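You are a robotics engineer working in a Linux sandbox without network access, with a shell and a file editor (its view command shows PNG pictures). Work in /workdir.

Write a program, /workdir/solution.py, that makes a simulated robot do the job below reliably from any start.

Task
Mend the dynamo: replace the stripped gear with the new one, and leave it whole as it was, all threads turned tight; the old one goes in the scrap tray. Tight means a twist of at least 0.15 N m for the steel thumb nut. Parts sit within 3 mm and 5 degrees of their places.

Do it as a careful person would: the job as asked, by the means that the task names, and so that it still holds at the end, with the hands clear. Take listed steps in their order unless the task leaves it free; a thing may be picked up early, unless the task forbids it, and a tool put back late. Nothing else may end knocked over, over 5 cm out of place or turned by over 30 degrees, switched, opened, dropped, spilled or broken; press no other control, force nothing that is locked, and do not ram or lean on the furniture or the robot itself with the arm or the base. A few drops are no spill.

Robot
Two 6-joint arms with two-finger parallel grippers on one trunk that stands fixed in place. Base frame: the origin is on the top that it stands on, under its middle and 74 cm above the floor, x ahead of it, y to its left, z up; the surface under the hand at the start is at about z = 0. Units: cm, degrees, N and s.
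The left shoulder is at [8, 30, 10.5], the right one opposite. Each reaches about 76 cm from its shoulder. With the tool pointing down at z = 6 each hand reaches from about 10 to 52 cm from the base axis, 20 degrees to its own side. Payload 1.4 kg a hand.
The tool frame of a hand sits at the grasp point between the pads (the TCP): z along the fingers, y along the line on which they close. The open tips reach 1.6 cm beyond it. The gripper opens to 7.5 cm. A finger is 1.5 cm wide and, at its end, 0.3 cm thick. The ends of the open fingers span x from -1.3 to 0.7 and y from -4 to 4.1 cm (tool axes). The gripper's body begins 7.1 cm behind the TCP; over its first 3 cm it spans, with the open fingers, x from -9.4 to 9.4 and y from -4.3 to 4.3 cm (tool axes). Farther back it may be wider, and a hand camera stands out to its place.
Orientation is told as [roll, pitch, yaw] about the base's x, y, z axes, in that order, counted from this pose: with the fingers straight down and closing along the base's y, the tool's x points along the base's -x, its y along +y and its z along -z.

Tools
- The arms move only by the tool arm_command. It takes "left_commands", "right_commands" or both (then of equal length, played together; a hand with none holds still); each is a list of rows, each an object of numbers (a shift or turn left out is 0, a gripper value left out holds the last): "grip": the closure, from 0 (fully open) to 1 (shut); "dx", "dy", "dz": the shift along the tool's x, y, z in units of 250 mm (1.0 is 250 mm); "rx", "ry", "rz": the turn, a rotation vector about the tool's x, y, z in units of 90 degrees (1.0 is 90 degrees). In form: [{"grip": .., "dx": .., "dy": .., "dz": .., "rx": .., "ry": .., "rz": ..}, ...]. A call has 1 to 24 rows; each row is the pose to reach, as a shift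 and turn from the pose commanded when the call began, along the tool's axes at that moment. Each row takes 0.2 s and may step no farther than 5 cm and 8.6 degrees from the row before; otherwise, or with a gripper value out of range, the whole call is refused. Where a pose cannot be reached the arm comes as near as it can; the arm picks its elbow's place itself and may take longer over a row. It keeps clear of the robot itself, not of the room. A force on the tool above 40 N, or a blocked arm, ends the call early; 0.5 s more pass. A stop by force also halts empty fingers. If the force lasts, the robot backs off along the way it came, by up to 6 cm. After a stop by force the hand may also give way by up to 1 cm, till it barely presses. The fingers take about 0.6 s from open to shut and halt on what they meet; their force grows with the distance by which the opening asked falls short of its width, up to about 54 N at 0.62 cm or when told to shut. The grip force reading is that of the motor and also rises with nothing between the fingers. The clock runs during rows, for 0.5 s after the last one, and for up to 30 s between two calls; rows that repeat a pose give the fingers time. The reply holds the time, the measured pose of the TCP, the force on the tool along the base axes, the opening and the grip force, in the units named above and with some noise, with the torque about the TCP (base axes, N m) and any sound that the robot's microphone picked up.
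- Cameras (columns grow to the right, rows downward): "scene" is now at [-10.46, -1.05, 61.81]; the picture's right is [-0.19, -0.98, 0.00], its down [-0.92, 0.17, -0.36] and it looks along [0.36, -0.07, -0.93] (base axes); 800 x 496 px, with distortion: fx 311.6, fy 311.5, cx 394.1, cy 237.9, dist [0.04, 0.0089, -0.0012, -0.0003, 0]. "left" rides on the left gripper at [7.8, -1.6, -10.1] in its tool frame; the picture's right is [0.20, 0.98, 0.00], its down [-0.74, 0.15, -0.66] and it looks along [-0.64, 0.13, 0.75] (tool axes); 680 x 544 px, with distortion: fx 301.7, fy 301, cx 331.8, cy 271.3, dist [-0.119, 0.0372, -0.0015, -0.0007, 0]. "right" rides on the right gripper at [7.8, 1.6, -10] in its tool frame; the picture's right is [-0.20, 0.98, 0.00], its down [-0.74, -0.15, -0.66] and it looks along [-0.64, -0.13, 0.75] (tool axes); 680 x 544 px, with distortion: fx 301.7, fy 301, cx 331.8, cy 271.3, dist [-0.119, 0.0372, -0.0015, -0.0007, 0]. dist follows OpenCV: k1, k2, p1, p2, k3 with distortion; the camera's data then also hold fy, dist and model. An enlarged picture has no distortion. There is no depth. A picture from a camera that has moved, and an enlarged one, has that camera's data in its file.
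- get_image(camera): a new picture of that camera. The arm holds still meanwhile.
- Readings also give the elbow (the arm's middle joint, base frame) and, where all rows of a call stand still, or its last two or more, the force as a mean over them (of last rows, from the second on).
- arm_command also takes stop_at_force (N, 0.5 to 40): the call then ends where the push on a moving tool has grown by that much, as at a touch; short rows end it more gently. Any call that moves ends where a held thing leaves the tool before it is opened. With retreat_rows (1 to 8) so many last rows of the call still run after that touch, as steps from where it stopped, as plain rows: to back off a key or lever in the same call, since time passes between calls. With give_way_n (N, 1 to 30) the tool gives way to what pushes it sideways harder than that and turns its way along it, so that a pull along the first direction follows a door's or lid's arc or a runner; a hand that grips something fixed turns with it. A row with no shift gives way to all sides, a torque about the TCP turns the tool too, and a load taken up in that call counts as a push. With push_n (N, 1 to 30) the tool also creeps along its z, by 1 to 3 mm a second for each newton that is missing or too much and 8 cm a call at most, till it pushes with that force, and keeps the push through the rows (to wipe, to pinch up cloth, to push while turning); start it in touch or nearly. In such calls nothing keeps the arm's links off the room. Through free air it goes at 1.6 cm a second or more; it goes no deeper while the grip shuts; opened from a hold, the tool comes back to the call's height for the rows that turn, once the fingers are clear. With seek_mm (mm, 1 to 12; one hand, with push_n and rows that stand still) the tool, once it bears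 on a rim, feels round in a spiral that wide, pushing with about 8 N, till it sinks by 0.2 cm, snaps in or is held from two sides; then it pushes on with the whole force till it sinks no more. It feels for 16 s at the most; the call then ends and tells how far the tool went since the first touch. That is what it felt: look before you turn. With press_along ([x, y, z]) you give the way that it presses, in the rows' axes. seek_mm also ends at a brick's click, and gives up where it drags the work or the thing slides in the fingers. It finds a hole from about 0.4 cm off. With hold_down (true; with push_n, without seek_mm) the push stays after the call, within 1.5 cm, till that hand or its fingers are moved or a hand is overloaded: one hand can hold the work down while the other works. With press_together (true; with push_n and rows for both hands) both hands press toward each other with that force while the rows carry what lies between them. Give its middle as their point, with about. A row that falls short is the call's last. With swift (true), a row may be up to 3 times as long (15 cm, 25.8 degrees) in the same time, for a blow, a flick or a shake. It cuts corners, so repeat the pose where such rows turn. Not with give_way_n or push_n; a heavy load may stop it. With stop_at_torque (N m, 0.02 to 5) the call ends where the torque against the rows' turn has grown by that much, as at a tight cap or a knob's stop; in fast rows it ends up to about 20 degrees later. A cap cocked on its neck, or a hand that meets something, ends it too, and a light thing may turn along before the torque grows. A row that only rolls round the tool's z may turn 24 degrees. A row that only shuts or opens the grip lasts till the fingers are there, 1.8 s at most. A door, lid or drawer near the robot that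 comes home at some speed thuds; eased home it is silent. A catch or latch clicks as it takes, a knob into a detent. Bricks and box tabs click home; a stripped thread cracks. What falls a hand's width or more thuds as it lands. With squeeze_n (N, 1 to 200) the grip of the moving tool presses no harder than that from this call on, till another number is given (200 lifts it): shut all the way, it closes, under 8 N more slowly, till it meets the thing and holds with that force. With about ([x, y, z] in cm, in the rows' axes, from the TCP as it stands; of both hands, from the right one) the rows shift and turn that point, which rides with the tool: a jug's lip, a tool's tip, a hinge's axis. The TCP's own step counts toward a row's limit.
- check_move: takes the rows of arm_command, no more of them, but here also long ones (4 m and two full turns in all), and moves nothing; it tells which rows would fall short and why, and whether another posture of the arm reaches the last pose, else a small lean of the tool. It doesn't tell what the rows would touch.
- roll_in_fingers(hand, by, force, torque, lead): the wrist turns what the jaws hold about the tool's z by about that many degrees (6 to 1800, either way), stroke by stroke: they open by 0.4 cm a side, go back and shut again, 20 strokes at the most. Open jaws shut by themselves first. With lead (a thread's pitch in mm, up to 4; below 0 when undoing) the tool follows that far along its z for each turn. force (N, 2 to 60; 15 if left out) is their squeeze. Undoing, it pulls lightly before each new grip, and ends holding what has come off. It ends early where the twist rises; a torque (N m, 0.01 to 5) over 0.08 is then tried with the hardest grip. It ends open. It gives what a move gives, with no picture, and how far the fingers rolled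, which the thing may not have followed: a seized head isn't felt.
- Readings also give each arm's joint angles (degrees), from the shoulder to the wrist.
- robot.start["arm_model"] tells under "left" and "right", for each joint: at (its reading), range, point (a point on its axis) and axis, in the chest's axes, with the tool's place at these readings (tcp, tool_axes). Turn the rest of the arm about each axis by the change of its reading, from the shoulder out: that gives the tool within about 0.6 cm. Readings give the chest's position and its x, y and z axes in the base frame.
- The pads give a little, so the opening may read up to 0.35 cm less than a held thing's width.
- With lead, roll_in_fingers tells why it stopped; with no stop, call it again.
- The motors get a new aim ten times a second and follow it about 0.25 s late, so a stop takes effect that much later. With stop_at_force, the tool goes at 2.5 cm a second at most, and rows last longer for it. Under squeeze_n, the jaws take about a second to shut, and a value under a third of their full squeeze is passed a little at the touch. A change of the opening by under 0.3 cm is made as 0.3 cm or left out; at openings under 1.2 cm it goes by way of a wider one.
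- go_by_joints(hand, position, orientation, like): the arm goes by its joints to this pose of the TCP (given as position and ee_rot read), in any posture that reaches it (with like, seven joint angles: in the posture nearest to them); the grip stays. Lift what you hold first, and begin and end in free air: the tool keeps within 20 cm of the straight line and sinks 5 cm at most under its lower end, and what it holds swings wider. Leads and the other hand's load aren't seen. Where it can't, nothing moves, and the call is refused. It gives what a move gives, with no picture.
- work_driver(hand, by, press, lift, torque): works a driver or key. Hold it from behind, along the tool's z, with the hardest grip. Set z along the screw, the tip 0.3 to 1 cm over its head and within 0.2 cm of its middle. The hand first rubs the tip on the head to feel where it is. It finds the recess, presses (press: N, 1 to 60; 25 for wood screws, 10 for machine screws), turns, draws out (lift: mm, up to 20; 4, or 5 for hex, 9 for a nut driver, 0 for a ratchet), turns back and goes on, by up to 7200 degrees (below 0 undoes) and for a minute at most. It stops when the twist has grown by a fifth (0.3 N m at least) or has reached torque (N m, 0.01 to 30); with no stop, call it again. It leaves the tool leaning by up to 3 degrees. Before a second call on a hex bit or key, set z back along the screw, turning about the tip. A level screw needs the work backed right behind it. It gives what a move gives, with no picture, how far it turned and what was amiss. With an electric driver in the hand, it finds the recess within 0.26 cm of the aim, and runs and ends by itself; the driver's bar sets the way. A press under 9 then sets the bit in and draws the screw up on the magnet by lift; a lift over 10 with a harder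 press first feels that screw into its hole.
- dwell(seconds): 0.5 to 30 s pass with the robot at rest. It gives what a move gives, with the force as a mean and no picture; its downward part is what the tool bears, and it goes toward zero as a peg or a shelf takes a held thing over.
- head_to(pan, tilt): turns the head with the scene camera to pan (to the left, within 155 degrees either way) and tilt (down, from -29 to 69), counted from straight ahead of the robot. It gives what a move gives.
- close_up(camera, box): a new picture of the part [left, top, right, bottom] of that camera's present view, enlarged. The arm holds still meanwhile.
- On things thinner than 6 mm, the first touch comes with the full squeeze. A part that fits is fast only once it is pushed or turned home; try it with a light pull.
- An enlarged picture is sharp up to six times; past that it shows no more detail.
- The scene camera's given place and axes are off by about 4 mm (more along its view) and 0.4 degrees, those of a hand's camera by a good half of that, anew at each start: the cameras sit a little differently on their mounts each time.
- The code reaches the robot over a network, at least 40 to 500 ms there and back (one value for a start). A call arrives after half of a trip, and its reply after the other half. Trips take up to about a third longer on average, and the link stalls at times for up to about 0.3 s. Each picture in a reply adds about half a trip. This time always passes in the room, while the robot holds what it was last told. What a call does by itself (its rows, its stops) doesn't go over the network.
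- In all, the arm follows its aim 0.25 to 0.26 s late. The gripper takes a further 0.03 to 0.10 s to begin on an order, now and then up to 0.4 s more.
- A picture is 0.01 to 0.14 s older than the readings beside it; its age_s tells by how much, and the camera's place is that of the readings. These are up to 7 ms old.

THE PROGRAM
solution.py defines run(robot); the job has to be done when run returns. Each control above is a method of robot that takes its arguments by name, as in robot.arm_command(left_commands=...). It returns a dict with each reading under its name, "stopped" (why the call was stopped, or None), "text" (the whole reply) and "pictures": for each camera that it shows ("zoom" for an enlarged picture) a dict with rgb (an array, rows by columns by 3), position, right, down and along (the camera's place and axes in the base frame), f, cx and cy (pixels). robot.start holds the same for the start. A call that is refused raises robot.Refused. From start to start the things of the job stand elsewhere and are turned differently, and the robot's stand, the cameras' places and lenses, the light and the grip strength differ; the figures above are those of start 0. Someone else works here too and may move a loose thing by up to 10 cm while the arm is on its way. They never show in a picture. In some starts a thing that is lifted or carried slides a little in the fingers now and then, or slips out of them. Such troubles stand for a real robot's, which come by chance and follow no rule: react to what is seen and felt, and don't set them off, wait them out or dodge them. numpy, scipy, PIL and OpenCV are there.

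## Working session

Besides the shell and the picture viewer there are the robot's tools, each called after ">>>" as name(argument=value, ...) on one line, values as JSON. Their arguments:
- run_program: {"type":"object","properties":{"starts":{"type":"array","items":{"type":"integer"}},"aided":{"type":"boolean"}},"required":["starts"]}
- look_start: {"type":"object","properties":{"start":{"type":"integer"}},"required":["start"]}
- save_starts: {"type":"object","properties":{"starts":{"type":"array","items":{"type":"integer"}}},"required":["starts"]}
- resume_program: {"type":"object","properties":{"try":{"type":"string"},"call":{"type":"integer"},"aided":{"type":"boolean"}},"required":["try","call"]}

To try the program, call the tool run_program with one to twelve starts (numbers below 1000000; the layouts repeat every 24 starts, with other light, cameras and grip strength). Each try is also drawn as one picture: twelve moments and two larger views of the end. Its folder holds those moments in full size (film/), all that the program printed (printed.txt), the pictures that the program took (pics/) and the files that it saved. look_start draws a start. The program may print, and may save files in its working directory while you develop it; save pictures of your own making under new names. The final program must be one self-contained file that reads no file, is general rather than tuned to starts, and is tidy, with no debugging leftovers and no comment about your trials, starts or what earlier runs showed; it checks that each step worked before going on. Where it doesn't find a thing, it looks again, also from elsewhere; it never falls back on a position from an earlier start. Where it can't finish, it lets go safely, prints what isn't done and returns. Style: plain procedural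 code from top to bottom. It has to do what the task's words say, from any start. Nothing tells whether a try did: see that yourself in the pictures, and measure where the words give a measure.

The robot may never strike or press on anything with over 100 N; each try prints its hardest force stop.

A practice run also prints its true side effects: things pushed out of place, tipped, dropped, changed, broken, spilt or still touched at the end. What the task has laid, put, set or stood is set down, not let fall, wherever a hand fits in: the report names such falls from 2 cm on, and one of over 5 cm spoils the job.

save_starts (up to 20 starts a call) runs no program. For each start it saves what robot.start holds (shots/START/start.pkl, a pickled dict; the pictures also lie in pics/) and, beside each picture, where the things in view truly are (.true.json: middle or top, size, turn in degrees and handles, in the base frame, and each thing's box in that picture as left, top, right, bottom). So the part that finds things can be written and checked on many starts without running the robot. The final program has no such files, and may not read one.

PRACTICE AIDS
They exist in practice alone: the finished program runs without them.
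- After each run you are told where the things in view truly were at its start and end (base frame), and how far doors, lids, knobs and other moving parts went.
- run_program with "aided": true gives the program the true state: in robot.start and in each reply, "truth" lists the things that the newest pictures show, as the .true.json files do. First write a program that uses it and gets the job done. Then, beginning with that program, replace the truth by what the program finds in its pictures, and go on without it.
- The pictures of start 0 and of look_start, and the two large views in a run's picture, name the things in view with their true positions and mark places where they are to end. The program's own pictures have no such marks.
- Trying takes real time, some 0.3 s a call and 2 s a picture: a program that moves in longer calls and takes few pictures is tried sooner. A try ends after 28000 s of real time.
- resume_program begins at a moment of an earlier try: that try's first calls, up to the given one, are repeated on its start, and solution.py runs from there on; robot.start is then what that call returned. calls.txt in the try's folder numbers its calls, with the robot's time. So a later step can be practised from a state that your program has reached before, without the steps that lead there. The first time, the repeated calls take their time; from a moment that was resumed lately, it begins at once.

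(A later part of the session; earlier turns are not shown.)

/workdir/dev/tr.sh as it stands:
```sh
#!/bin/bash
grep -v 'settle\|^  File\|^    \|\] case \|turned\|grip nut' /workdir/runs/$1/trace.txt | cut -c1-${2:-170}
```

View /tmp/a.png

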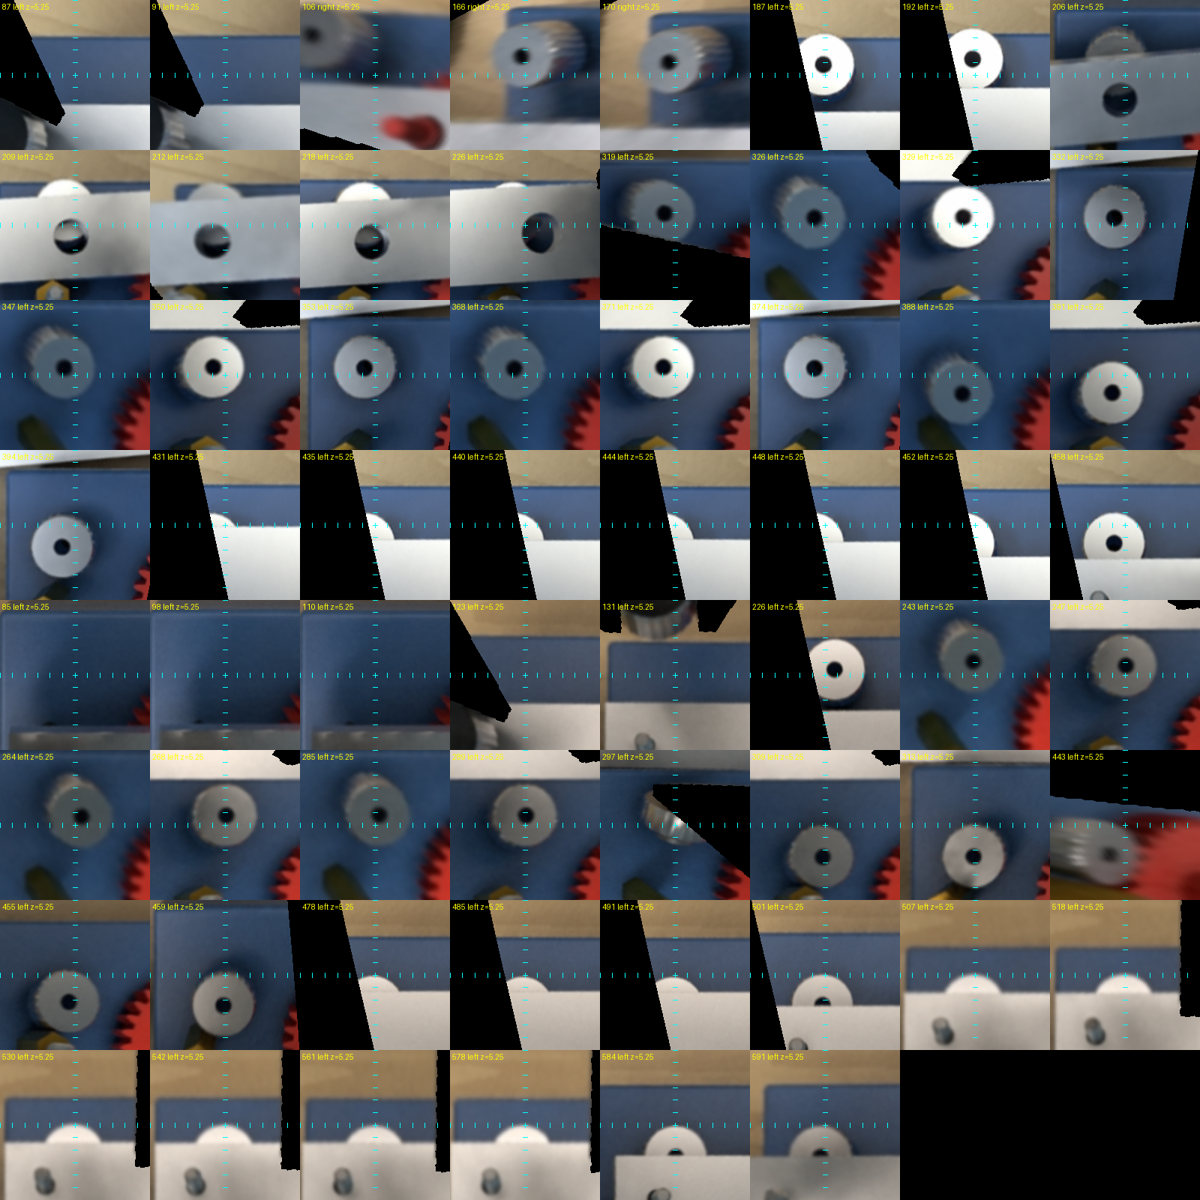

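```bash
cd /workdir/dev; for s in 62 63 65 67 77 64 66 73 74; do echo "--- $s"; ./tr.sh 040_start$s 125 | awk '/=====/{s=$5} (s==4||s==7)' | grep "INJECTED\|inspect\|grip bar\|left the\|FAILED\|ODD\|lower\|threaded" | sed 's/ [0-9]*s w[0-9]*\]//; s/  lower \([-0-9.]*\) .*/L\1/; s/  grip bar \([0-9.]*\) .*/G\1/; s/inspect bar/I/; s/INJECTED left bar/INJ/; s/stopped in row.*the held.*/SLIP/' | sed 's/^\[[0-9]* \(L\|G\)/\1/' | tr '\n' ' ' | sed 's/\[\([0-9]*\) \(I\|ODD\|FAILED\|threaded\)/\n\1 \2/g'; echo; done | cut -c1-170
```

```text
--- 62
G3.14 
213 INJ [22.9 12.8 11. ] -7 ([20.1, 12.9, 4.9], 3) 
235 I 0.57 [20.06 12.97  4.83] 1 ([20.1, 12.9, 4.9], 3) L1.22 G0.0 
256 I 0.75 [20.1  12.91  5.23] 2 ([20.1, 12.8, 4.9], 3) L1.14 G0.0 
277 I 0.76 [19.96 12.97  5.15] 2 ([19.9, 12.8, 4.9], 4) L1.17 G0.0 
298 I 0.76 [20.07 13.    5.16] 2 ([19.9, 12.8, 4.9], 4) L0.08 G3.14 
311 ODD left [22.4 36.  11. ] SLIP 
323 I 0.12 [25.02 32.34  4.31] 35 ([23.9, 27.0, 4.7], 99) 
331 ODD left [26.9 33.9  8.3]  ['left hand out of reach, approached as far as the arm can: row 1 (row 1: joint 4  
340 I 0.24 [25.29 26.35  2.83] 41 ([23.9, 27.0, 4.7], 99) 
345 ODD left [29.3 27.5  8. ] stopped in row 3 (left hand): the arm was blocked; the commanded pose is now the me 
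357 I 0.25 [25.34 26.27  1.73] 37 ([23.9, 27.0, 4.7], 99) 
362 ODD left [27.1 23.5  7.6]  ['the left forearm leant on something, up to 11 N'] w 4.95 F [-1.1, 0.1, 3.6] 
364 ODD left [27.1 23.4  7.7]  ['the left forearm leant on something, up to 5 N'] w 7.46 F [-4.1, 0.8, 3.0] 
374 I 0.24 [25.36 26.26  1.93] 36 ([23.9, 27.0, 4.7], 99) 
391 I 0.24 [25.38 26.4   1.5 ] 37 ([23.9, 27.0, 4.7], 99) 
396 ODD left [29.2 19.9  9.7] stopped in row 2 (left hand): the arm was blocked; the commanded pose is now the me 
408 I 0.28 [25.58 25.68  5.04] 55 ([23.9, 27.0, 4.7], 99) 
412 ODD left [29.9 32.6 11.2]  ['left hand out of reach, approached as far as the arm can: row 2 (row 2: joint 4  
413 ODD left [29.7 32.7 11. ]  ['left hand out of reach, approached as far as the arm can: row 1 (row 1: joint 4  
416 ODD left [30.  32.7 11.1]  ['left hand out of reach, approached as far as the arm can: row 1 (row 1: joint 4  
425 I 0.23 [25.29 25.73  2.05] 38 ([23.9, 27.0, 4.7], 99) 
430 ODD left [26.7 26.8  7.1]  ['the left forearm leant on something, up to 12 N'] w 4.95 F [0.5, 0.5, 3.5] 
431 FAILED 4 taking the cover bar off the bar could not be taken up 
432 ODD left [26.7 26.8  7. ]  ['the left forearm leant on something, up to 4 N'] w 6.77 F [0.2, 0.3, 2.8] 
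--- 63
G3.13 
223 INJ [15.9 10.5 11. ] -12 ([16.2, 9.8, 6.1], 49) 
236 I 0.54 [16.57 10.15  5.63] 44 ([16.2, 9.8, 6.1], 49) 
252 I 0.54 [16.35 10.04  5.73] 43 ([16.2, 9.8, 6.1], 49) 
268 I 0.4 [16.76  9.79  6.85] 3 ([16.2, 9.8, 6.1], 49) 
284 I 0.53 [16.29  9.97  5.93] 43 ([16.2, 9.8, 6.1], 49) 
300 I 0.41 [16.79  9.85  6.73] 3 ([16.2, 9.8, 6.1], 49) 
316 I 0.5 [16.5  10.03  5.57] 43 ([16.2, 9.8, 6.1], 49) 
332 I 0.54 [16.56 10.05  5.9 ] 48 ([16.2, 9.8, 6.1], 49) 
337 FAILED 4 taking the cover bar off the bar could not be taken up 
--- 65
G3.13 
212 INJ [21.6 18.3 11. ] 0 ([25.4, 17.8, 1.0], 4) 
225 I 0.63 [25.5  18.09  1.05] 2 ([25.4, 17.8, 1.0], 4) L3.25 G0.0 
246 I 0.81 [25.47 18.02  1.27] 3 ([25.4, 17.8, 1.0], 4) L3.25 G0.0 
267 I 0.8 [25.46 18.03  1.27] 3 ([25.4, 17.8, 1.0], 4) L3.51 G0.04 
288 I 0.8 [25.49 18.1   1.23] 3 ([25.4, 17.8, 1.0], 4) L2.02 G0.0 
309 I 0.8 [25.6  18.05  1.39] 2 ([25.4, 17.8, 1.0], 4) L3.24 G0.0 
330 I 0.8 [25.62 18.03  1.33] 3 ([25.4, 17.8, 1.0], 4) L0.2 G3.13 L0.79 L0.79 L0.15 G3.13 
425 INJ [19.8 12.  11. ] 0 ([20.2, 11.0, 6.0], 38) 
438 I 0.63 [20.32 11.27  6.25] 35 ([20.2, 11.0, 6.0], 38) 
454 I 0.64 [20.63 11.24  6.  ] 35 ([20.2, 11.0, 6.0], 38) 
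470 I 0.63 [20.46 11.13  6.29] 35 ([20.2, 11.0, 6.0], 38) 
474 ODD left [26.3  4.   8.2]  ['the left forearm leant on something, up to 12 N'] w 5.0 F [-0.2, -1.9, 3.7] 
476 ODD left [22.1  6.5  7.3]  ['the left forearm leant on something, up to 6 N'] w 5.0 F [0.4, 0.5, -0.7] L0.11 G3.13 
482 ODD left [23.6  4.5 10.1] SLIP 
495 I 0.63 [22.34  7.9   5.6 ] 0 ([22.2, 7.8, 5.5], 0) L0.65 L0.62 G0.0 
517 I 0.79 [22.35  7.96  5.9 ] 0 ([22.2, 7.8, 5.5], 0) L0.64 L0.63 G0.0 
539 I 0.72 [21.7   7.98  5.95] 0 ([21.6, 7.7, 5.5], 0) L0.73 L0.7 G0.0 
561 I 0.76 [21.5   7.91  5.85] 0 ([21.4, 7.7, 5.5], 0) L2.24 G0.0 
582 I 0.78 [21.68  7.9   5.87] 0 ([21.5, 7.7, 5.5], 0) L0.1 G3.13 L0.49 L0.16 G3.13 L0.78 L0.29 
638 threaded bar [ 0.03 -0.    6.03  0.09  0.07 -0.25] [-1.5, 2.3, 0.7] 
--- 67
G3.14 
237 INJ [20.6 18.8 11. ] 0 ([20.2, 18.7, 1.0], 4) 
250 I 0.73 [20.48 18.68  1.34] 3 ([20.2, 18.7, 1.0], 4) L3.18 G0.0 
271 I 0.74 [20.55 18.89  1.15] 3 ([20.2, 18.7, 1.0], 4) L3.26 G0.0 
292 I 0.74 [20.37 19.1   0.92] 2 ([20.2, 18.7, 1.0], 4) L3.37 G0.0 
313 I 0.76 [20.43 19.02  1.17] 3 ([20.2, 18.7, 1.0], 4) L-0.01 G3.15 L0.58 L0.58 L0.03 G3.12 
419 INJ [23.8 36.7 11.2] 0 ([23.9, 36.4, 1.5], 0) 
432 I 0.8 [23.87 36.77  1.49] 1 ([23.9, 36.4, 1.5], 0) L0.22 G3.12 
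446 ODD left [22.5 22.1 11.2] SLIP 
459 I 0.78 [22.61 24.12  1.64] 5 ([22.5, 23.8, 1.3], 5) L0.03 G3.14 L0.79 L0.33 
496 threaded bar [ 0.03  0.01  6.04  0.37  0.07 -0.  ] [0.5, 0.2, -0.1] 
--- 77
G3.12 
213 INJ [21.3 18.8 11. ] -13 ([25.9, 19.5, 1.0], 4) 
226 I 0.8 [25.69 19.96  1.39] 3 ([25.9, 19.5, 1.0], 4) L-0.01 G3.12 L0.58 L0.58 L0.22 G3.12 
319 ODD left [30.8 44.4 11. ] SLIP 
332 I 0.73 [30.83 44.68  0.4 ] 0 ([30.9, 43.8, 0.3], 0) L0.16 G3.12 
350 INJ [20.9 18.2 11.1] 0 ([24.2, 18.9, 1.0], 4) 
363 I 0.72 [24.   19.35  1.45] 3 ([24.2, 18.9, 1.0], 4) L-0.1 G3.12 
372 ODD left [24.1 19.1  3.8] SLIP 
385 I 0.83 [24.37 19.34  1.5 ] 3 ([24.4, 18.9, 1.0], 4) L0.06 G3.15 L0.31 
412 threaded bar [-0.05 -0.06  6.02 -0.02  0.03 -0.02] [0.2, 1.8, -0.2] 
--- 64
G3.11 
210 INJ [21.  14.9 11. ] 0 ([21.5, 14.7, 5.4], 5) 
223 I 0.81 [21.67 14.86  5.7 ] 4 ([21.5, 14.7, 5.4], 5) L-0.05 G3.15 L0.68 L0.67 L0.13 G3.11 
326 INJ [20.2 12.3 11.1] 10 ([21.5, 11.1, 5.2], 5) 
339 I 0.8 [21.62 11.27  5.6 ] 3 ([21.5, 11.1, 5.2], 5) L0.93 G0.07 
360 I 0.74 [21.67 11.35  5.35] 3 ([21.5, 11.1, 5.2], 5) L0.95 G0.0 
381 I 0.75 [21.57 11.3   5.46] 3 ([21.5, 11.1, 5.2], 5) L0.14 G3.11 L0.49 L0.12 G3.11 L0.32 
432 threaded bar [ 0.05  0.    6.03  0.02  0.1  -0.14] [1.3, -2.6, -0.7] 
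--- 66
G3.14 
218 INJ [20.5 12.4 11. ] 0 ([21.7, 11.2, 6.0], 44) 
231 I 0.32 [22.25 11.81  7.35] 19 ([21.7, 11.2, 6.0], 44) L0.38 G0.0 
251 I 0.58 [24.06 11.18  5.45] 13 ([23.9, 10.9, 5.0], 14) L-0.02 G3.14 L0.53 L0.53 L0.1 G3.14 
357 INJ [21.6 18.3 11.2] 0 ([23.1, 18.2, 5.1], 154) 
370 I 0.55 [23.13 18.57  5.39] 23 ([23.1, 18.2, 5.1], 154) L0.05 G3.14 L0.28 
395 I 0.61 [23.3  19.16  5.  ] 23 ([23.1, 18.5, 5.1], 153) L0.14 G3.14 L0.27 
420 I 0.63 [23.09 18.88  5.43] 21 ([23.1, 18.2, 5.1], 154) L1.55 L0.56 L0.3 G0.0 
444 I 0.62 [23.55 18.94  5.27] 20 ([23.6, 18.3, 5.0], 157) L0.01 G3.15 L0.69 L0.69 L0.14 G3.14 L0.27 
494 threaded bar [-0.   -0.07  6.    0.06  0.08  0.  ] [-0.8, 0.1, 1.0] 
--- 73
G3.13 
208 INJ [20.6  6.4 11. ] -5 ([20.4, 6.1, 7.7], 2) G3.13 L0.42 L0.18 G3.13 
311 INJ [21.9 19.3 11.2] 0 ([27.1, 19.3, 3.3], 32) 
324 I 0.66 [27.12 19.83  3.62] 30 ([27.1, 19.3, 3.3], 32) 
329 ODD left [30.4 20.6 10.3] stopped in row 2 (left hand): the arm was blocked (forearm on something outside); t 
341 I 0.76 [28.3  20.95  1.27] 3 ([28.4, 20.3, 1.1], 4) L0.02 G3.13 L0.28 
375 threaded bar [ 0.06  0.03  6.01 -0.09  0.02 -0.33] [-0.8, 0.6, 0.2] 
--- 74
G3.14 
207 INJ [23.6 34.8 11. ] 0 ([23.9, 34.7, 1.5], 0) 
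220 I 0.79 [23.88 34.99  1.57] 0 ([23.9, 34.7, 1.5], 0) L0.23 G3.14 L0.27 L0.2 G3.14 
325 INJ [23.6 34.8 11.3] 10 ([23.3, 35.1, 1.5], 0) 
338 I 0.8 [23.34 35.45  1.63] 0 ([23.3, 35.1, 1.5], 0) L0.18 G3.14 L0.86 L0.26 
376 threaded bar [ 0.   -0.03  5.99 -0.18 -0.05 -0.08] [-0.2, 1.3, 0.9] 
```

```bash
cd /workdir/dev; ls -la; wc -l p*.py; cat mk.sh; cat final.py
```

```text
total 464
drwxr-xr-x 3 agent agent  4096 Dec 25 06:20 .
drwxr-xr-x 7 agent agent  4096 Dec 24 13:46 ..
-rw-r--r-- 1 agent agent  3413 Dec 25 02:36 d1.py
-rw-r--r-- 1 agent agent  4749 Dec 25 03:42 dev.py
-rw-r--r-- 1 agent agent   372 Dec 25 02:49 ds.py
-rw-r--r-- 1 agent agent  1087 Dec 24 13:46 e1.py
-rw-r--r-- 1 agent agent  1380 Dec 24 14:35 e10.py
-rw-r--r-- 1 agent agent   680 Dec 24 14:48 e11.py
-rw-r--r-- 1 agent agent  1442 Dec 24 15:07 e12.py
-rw-r--r-- 1 agent agent  1928 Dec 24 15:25 e13.py
-rw-r--r-- 1 agent agent   844 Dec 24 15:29 e14.py
-rw-r--r-- 1 agent agent  1872 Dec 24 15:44 e15.py
-rw-r--r-- 1 agent agent  1956 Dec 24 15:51 e16.py
-rw-r--r-- 1 agent agent  1823 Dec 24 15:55 e17.py
-rw-r--r-- 1 agent agent  1615 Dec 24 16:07 e18.py
-rw-r--r-- 1 agent agent   895 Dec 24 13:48 e2.py
-rw-r--r-- 1 agent agent  1116 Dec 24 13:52 e3.py
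-rw-r--r-- 1 agent agent  1491 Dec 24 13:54 e4.py
-rw-r--r-- 1 agent agent  1094 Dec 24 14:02 e5.py
-rw-r--r-- 1 agent agent   473 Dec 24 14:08 e6.py
-rw-r--r-- 1 agent agent  1099 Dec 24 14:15 e7.py
-rw-r--r-- 1 agent agent   715 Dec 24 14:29 e8.py
-rw-r--r-- 1 agent agent  1036 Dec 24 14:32 e9.py
-rw-r--r-- 1 agent agent  2142 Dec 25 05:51 final.py
-rw-r--r-- 1 agent agent    89 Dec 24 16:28 full.py
-rw-r--r-- 1 agent agent   847 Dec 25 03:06 inj.py
-rw-r--r-- 1 agent agent  1294 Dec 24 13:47 kin.py
-rw-r--r-- 1 agent agent  1026 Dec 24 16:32 lg.py
-rw-r--r-- 1 agent agent  2278 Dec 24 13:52 lib0.py
-rwxr-xr-x 1 agent agent   140 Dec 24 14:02 mk.sh
-rw-r--r-- 1 agent agent   582 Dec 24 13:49 mont.py
-rw-r--r-- 1 agent agent  1007 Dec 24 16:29 names.py
-rw-r--r-- 1 agent agent  2903 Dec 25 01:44 o.py
-rw-r--r-- 1 agent agent  2148 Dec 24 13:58 off.py
drwxr-xr-x 7 agent agent  4096 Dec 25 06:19 old
-rw-r--r-- 1 agent agent  9691 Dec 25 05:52 p1_geom.py
-rw-r--r-- 1 agent agent 13620 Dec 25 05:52 p2_arm.py
-rw-r--r-- 1 agent agent 14629 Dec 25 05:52 p3_find.py
-rw-r--r-- 1 agent agent  8918 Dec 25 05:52 p3_more.py
-rw-r--r-- 1 agent agent 20893 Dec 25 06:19 p4_handle.py
-rw-r--r-- 1 agent agent 13442 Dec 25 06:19 p5_job.py
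-rw-r--r-- 1 agent agent   205 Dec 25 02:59 r1.py
-rw-r--r-- 1 agent agent   912 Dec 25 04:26 r2.py
-rw-r--r-- 1 agent agent   190 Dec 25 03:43 r3.py
-rw-r--r-- 1 agent agent   983 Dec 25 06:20 r4.py
-rwxr-xr-x 1 agent agent   500 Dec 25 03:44 rs.sh
-rw-r--r-- 1 agent agent  1039 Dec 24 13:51 t1.py
-rw-r--r-- 1 agent agent   689 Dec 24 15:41 t10.py
-rw-r--r-- 1 agent agent   611 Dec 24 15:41 t11.py
-rw-r--r-- 1 agent agent   642 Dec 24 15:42 t12.py
-rw-r--r-- 1 agent agent   920 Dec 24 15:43 t13.py
-rw-r--r-- 1 agent agent   828 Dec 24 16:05 t14.py
-rw-r--r-- 1 agent agent   578 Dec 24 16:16 t15.py
-rw-r--r-- 1 agent agent  1012 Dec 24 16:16 t16.py
-rw-r--r-- 1 agent agent  1262 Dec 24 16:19 t17.py
-rw-r--r-- 1 agent agent   957 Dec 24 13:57 t2.py
-rw-r--r-- 1 agent agent   696 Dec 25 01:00 t20.py
-rw-r--r-- 1 agent agent   733 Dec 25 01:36 t21.py
-rw-r--r-- 1 agent agent   630 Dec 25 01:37 t22.py
-rw-r--r-- 1 agent agent  1112 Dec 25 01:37 t23.py
-rw-r--r-- 1 agent agent   704 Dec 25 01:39 t24.py
-rw-r--r-- 1 agent agent  1323 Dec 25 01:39 t25.py
-rw-r--r-- 1 agent agent   264 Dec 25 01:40 t26.py
-rw-r--r-- 1 agent agent  1425 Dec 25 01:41 t27.py
-rw-r--r-- 1 agent agent   593 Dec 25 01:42 t28.py
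-rw-r--r-- 1 agent agent  2225 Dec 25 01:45 t29.py
-rw-r--r-- 1 agent agent  2045 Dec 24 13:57 t3.py
-rw-r--r-- 1 agent agent   636 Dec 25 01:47 t30.py
-rw-r--r-- 1 agent agent   712 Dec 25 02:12 t31.py
-rw-r--r-- 1 agent agent   182 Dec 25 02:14 t32.py
-rw-r--r-- 1 agent agent  1414 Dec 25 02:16 t33.py
-rw-r--r-- 1 agent agent  1965 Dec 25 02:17 t34.py
-rw-r--r-- 1 agent agent   760 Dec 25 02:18 t35.py
-rw-r--r-- 1 agent agent  1746 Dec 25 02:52 t36.py
-rw-r--r-- 1 agent agent   132 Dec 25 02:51 t37.py
-rw-r--r-- 1 agent agent   487 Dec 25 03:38 t38.py
-rw-r--r-- 1 agent agent   797 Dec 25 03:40 t39.py
-rw-r--r-- 1 agent agent  2102 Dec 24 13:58 t4.py
-rw-r--r-- 1 agent agent  1208 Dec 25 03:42 t40.py
-rw-r--r-- 1 agent agent   262 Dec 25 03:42 t41.py
-rw-r--r-- 1 agent agent   461 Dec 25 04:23 t42.py
-rw-r--r-- 1 agent agent  1165 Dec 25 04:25 t43.py
-rw-r--r-- 1 agent agent   242 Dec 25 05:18 t44.py
-rw-r--r-- 1 agent agent   955 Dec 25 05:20 t45.py
-rw-r--r-- 1 agent agent   292 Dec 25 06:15 t46.py
-rw-r--r-- 1 agent agent   585 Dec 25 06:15 t47.py
-rw-r--r-- 1 agent agent   566 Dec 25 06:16 t48.py
-rw-r--r-- 1 agent agent   348 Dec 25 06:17 t49.py
-rw-r--r-- 1 agent agent  2069 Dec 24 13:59 t5.py
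-rw-r--r-- 1 agent agent  1005 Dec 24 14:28 t6.py
-rw-r--r-- 1 agent agent   894 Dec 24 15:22 t7.py
-rw-r--r-- 1 agent agent  1327 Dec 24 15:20 t8.py
-rw-r--r-- 1 agent agent   918 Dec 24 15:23 t9.py
-rw-r--r-- 1 agent agent   341 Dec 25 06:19 tmp.py
-rwxr-xr-x 1 agent agent   120 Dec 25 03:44 tr.sh
-rw-r--r-- 1 agent agent  5672 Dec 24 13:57 vis0.py
  224 p1_geom.py
  303 p2_arm.py
  293 p3_find.py
  156 p3_more.py
  477 p4_handle.py
  361 p5_job.py
 1814 total
#!/bin/bash
cd /workdir/dev; cat p[0-9]_*.py dev.py "$@" > ../solution.py; python3 -c "import ast;ast.parse(open('../solution.py').read())"
"""Builds ../solution.py from the parts, without the tracing."""
import ast, glob, sys
src = ''.join(open(f).read() for f in sorted(glob.glob('p[0-9]_*.py')))
lines = src.split('\n'); drop = set()
def is_trace(n):
    if isinstance(n, ast.Expr) and isinstance(n.value, ast.Call) and getattr(n.value.func, 'id', '') in ('trace', 'show', 'odd', 'keep'): return True
    return isinstance(n, ast.If) and not n.orelse and (all(map(is_trace, n.body)) or 'DBG' in ast.unparse(n.test))
for n in ast.walk(ast.parse(src)):
    if isinstance(n, ast.stmt) and is_trace(n): drop |= set(range(n.lineno - 1, n.end_lineno))
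out = '\n'.join(l for i, l in enumerate(lines) if i not in drop)
tree = ast.parse(out)
open(sys.argv[1] if len(sys.argv) > 1 else '../solution.py', 'w').write(out)
top = set()
for n in tree.body:
    if isinstance(n, (ast.FunctionDef, ast.ClassDef)): top.add(n.name)
    elif isinstance(n, ast.Assign): top |= {m.id for t in n.targets for m in ast.walk(t) if isinstance(m, ast.Name) and isinstance(m.ctx, ast.Store)}
    elif isinstance(n, (ast.Import, ast.ImportFrom)): top |= {(a.asname or a.name) for a in n.names}
used = {m.id for m in ast.walk(tree) if isinstance(m, ast.Name) and isinstance(m.ctx, ast.Load)}
print('unused top', sorted(top - used))
import builtins
for f in tree.body:
    if isinstance(f, ast.FunctionDef):
        st = {m.id for m in ast.walk(f) if isinstance(m, ast.Name) and isinstance(m.ctx, ast.Store)} | {a.arg for m in ast.walk(f) if isinstance(m, ast.arguments) for a in m.args + m.posonlyargs + [x for x in (m.vararg, m.kwarg) if x]}
        st |= {m.name for m in ast.walk(f) if isinstance(m, (ast.FunctionDef, ast.ExceptHandler)) and m is not f and m.name}
        ld = {m.id for m in ast.walk(f) if isinstance(m, ast.Name) and isinstance(m.ctx, ast.Load)}
        if st - ld - {'_'}: print('unused in', f.name, st - ld - {'_'})
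        if ld - st - top - set(dir(builtins)): print('UNDEFINED in', f.name, ld - st - top - set(dir(builtins)))
print(len(out.split('\n')), 'lines; longest', max(map(len, out.split('\n'))), '; over 130:', [i + 1 for i, l in enumerate(out.split('\n')) if len(l) > 130])
```

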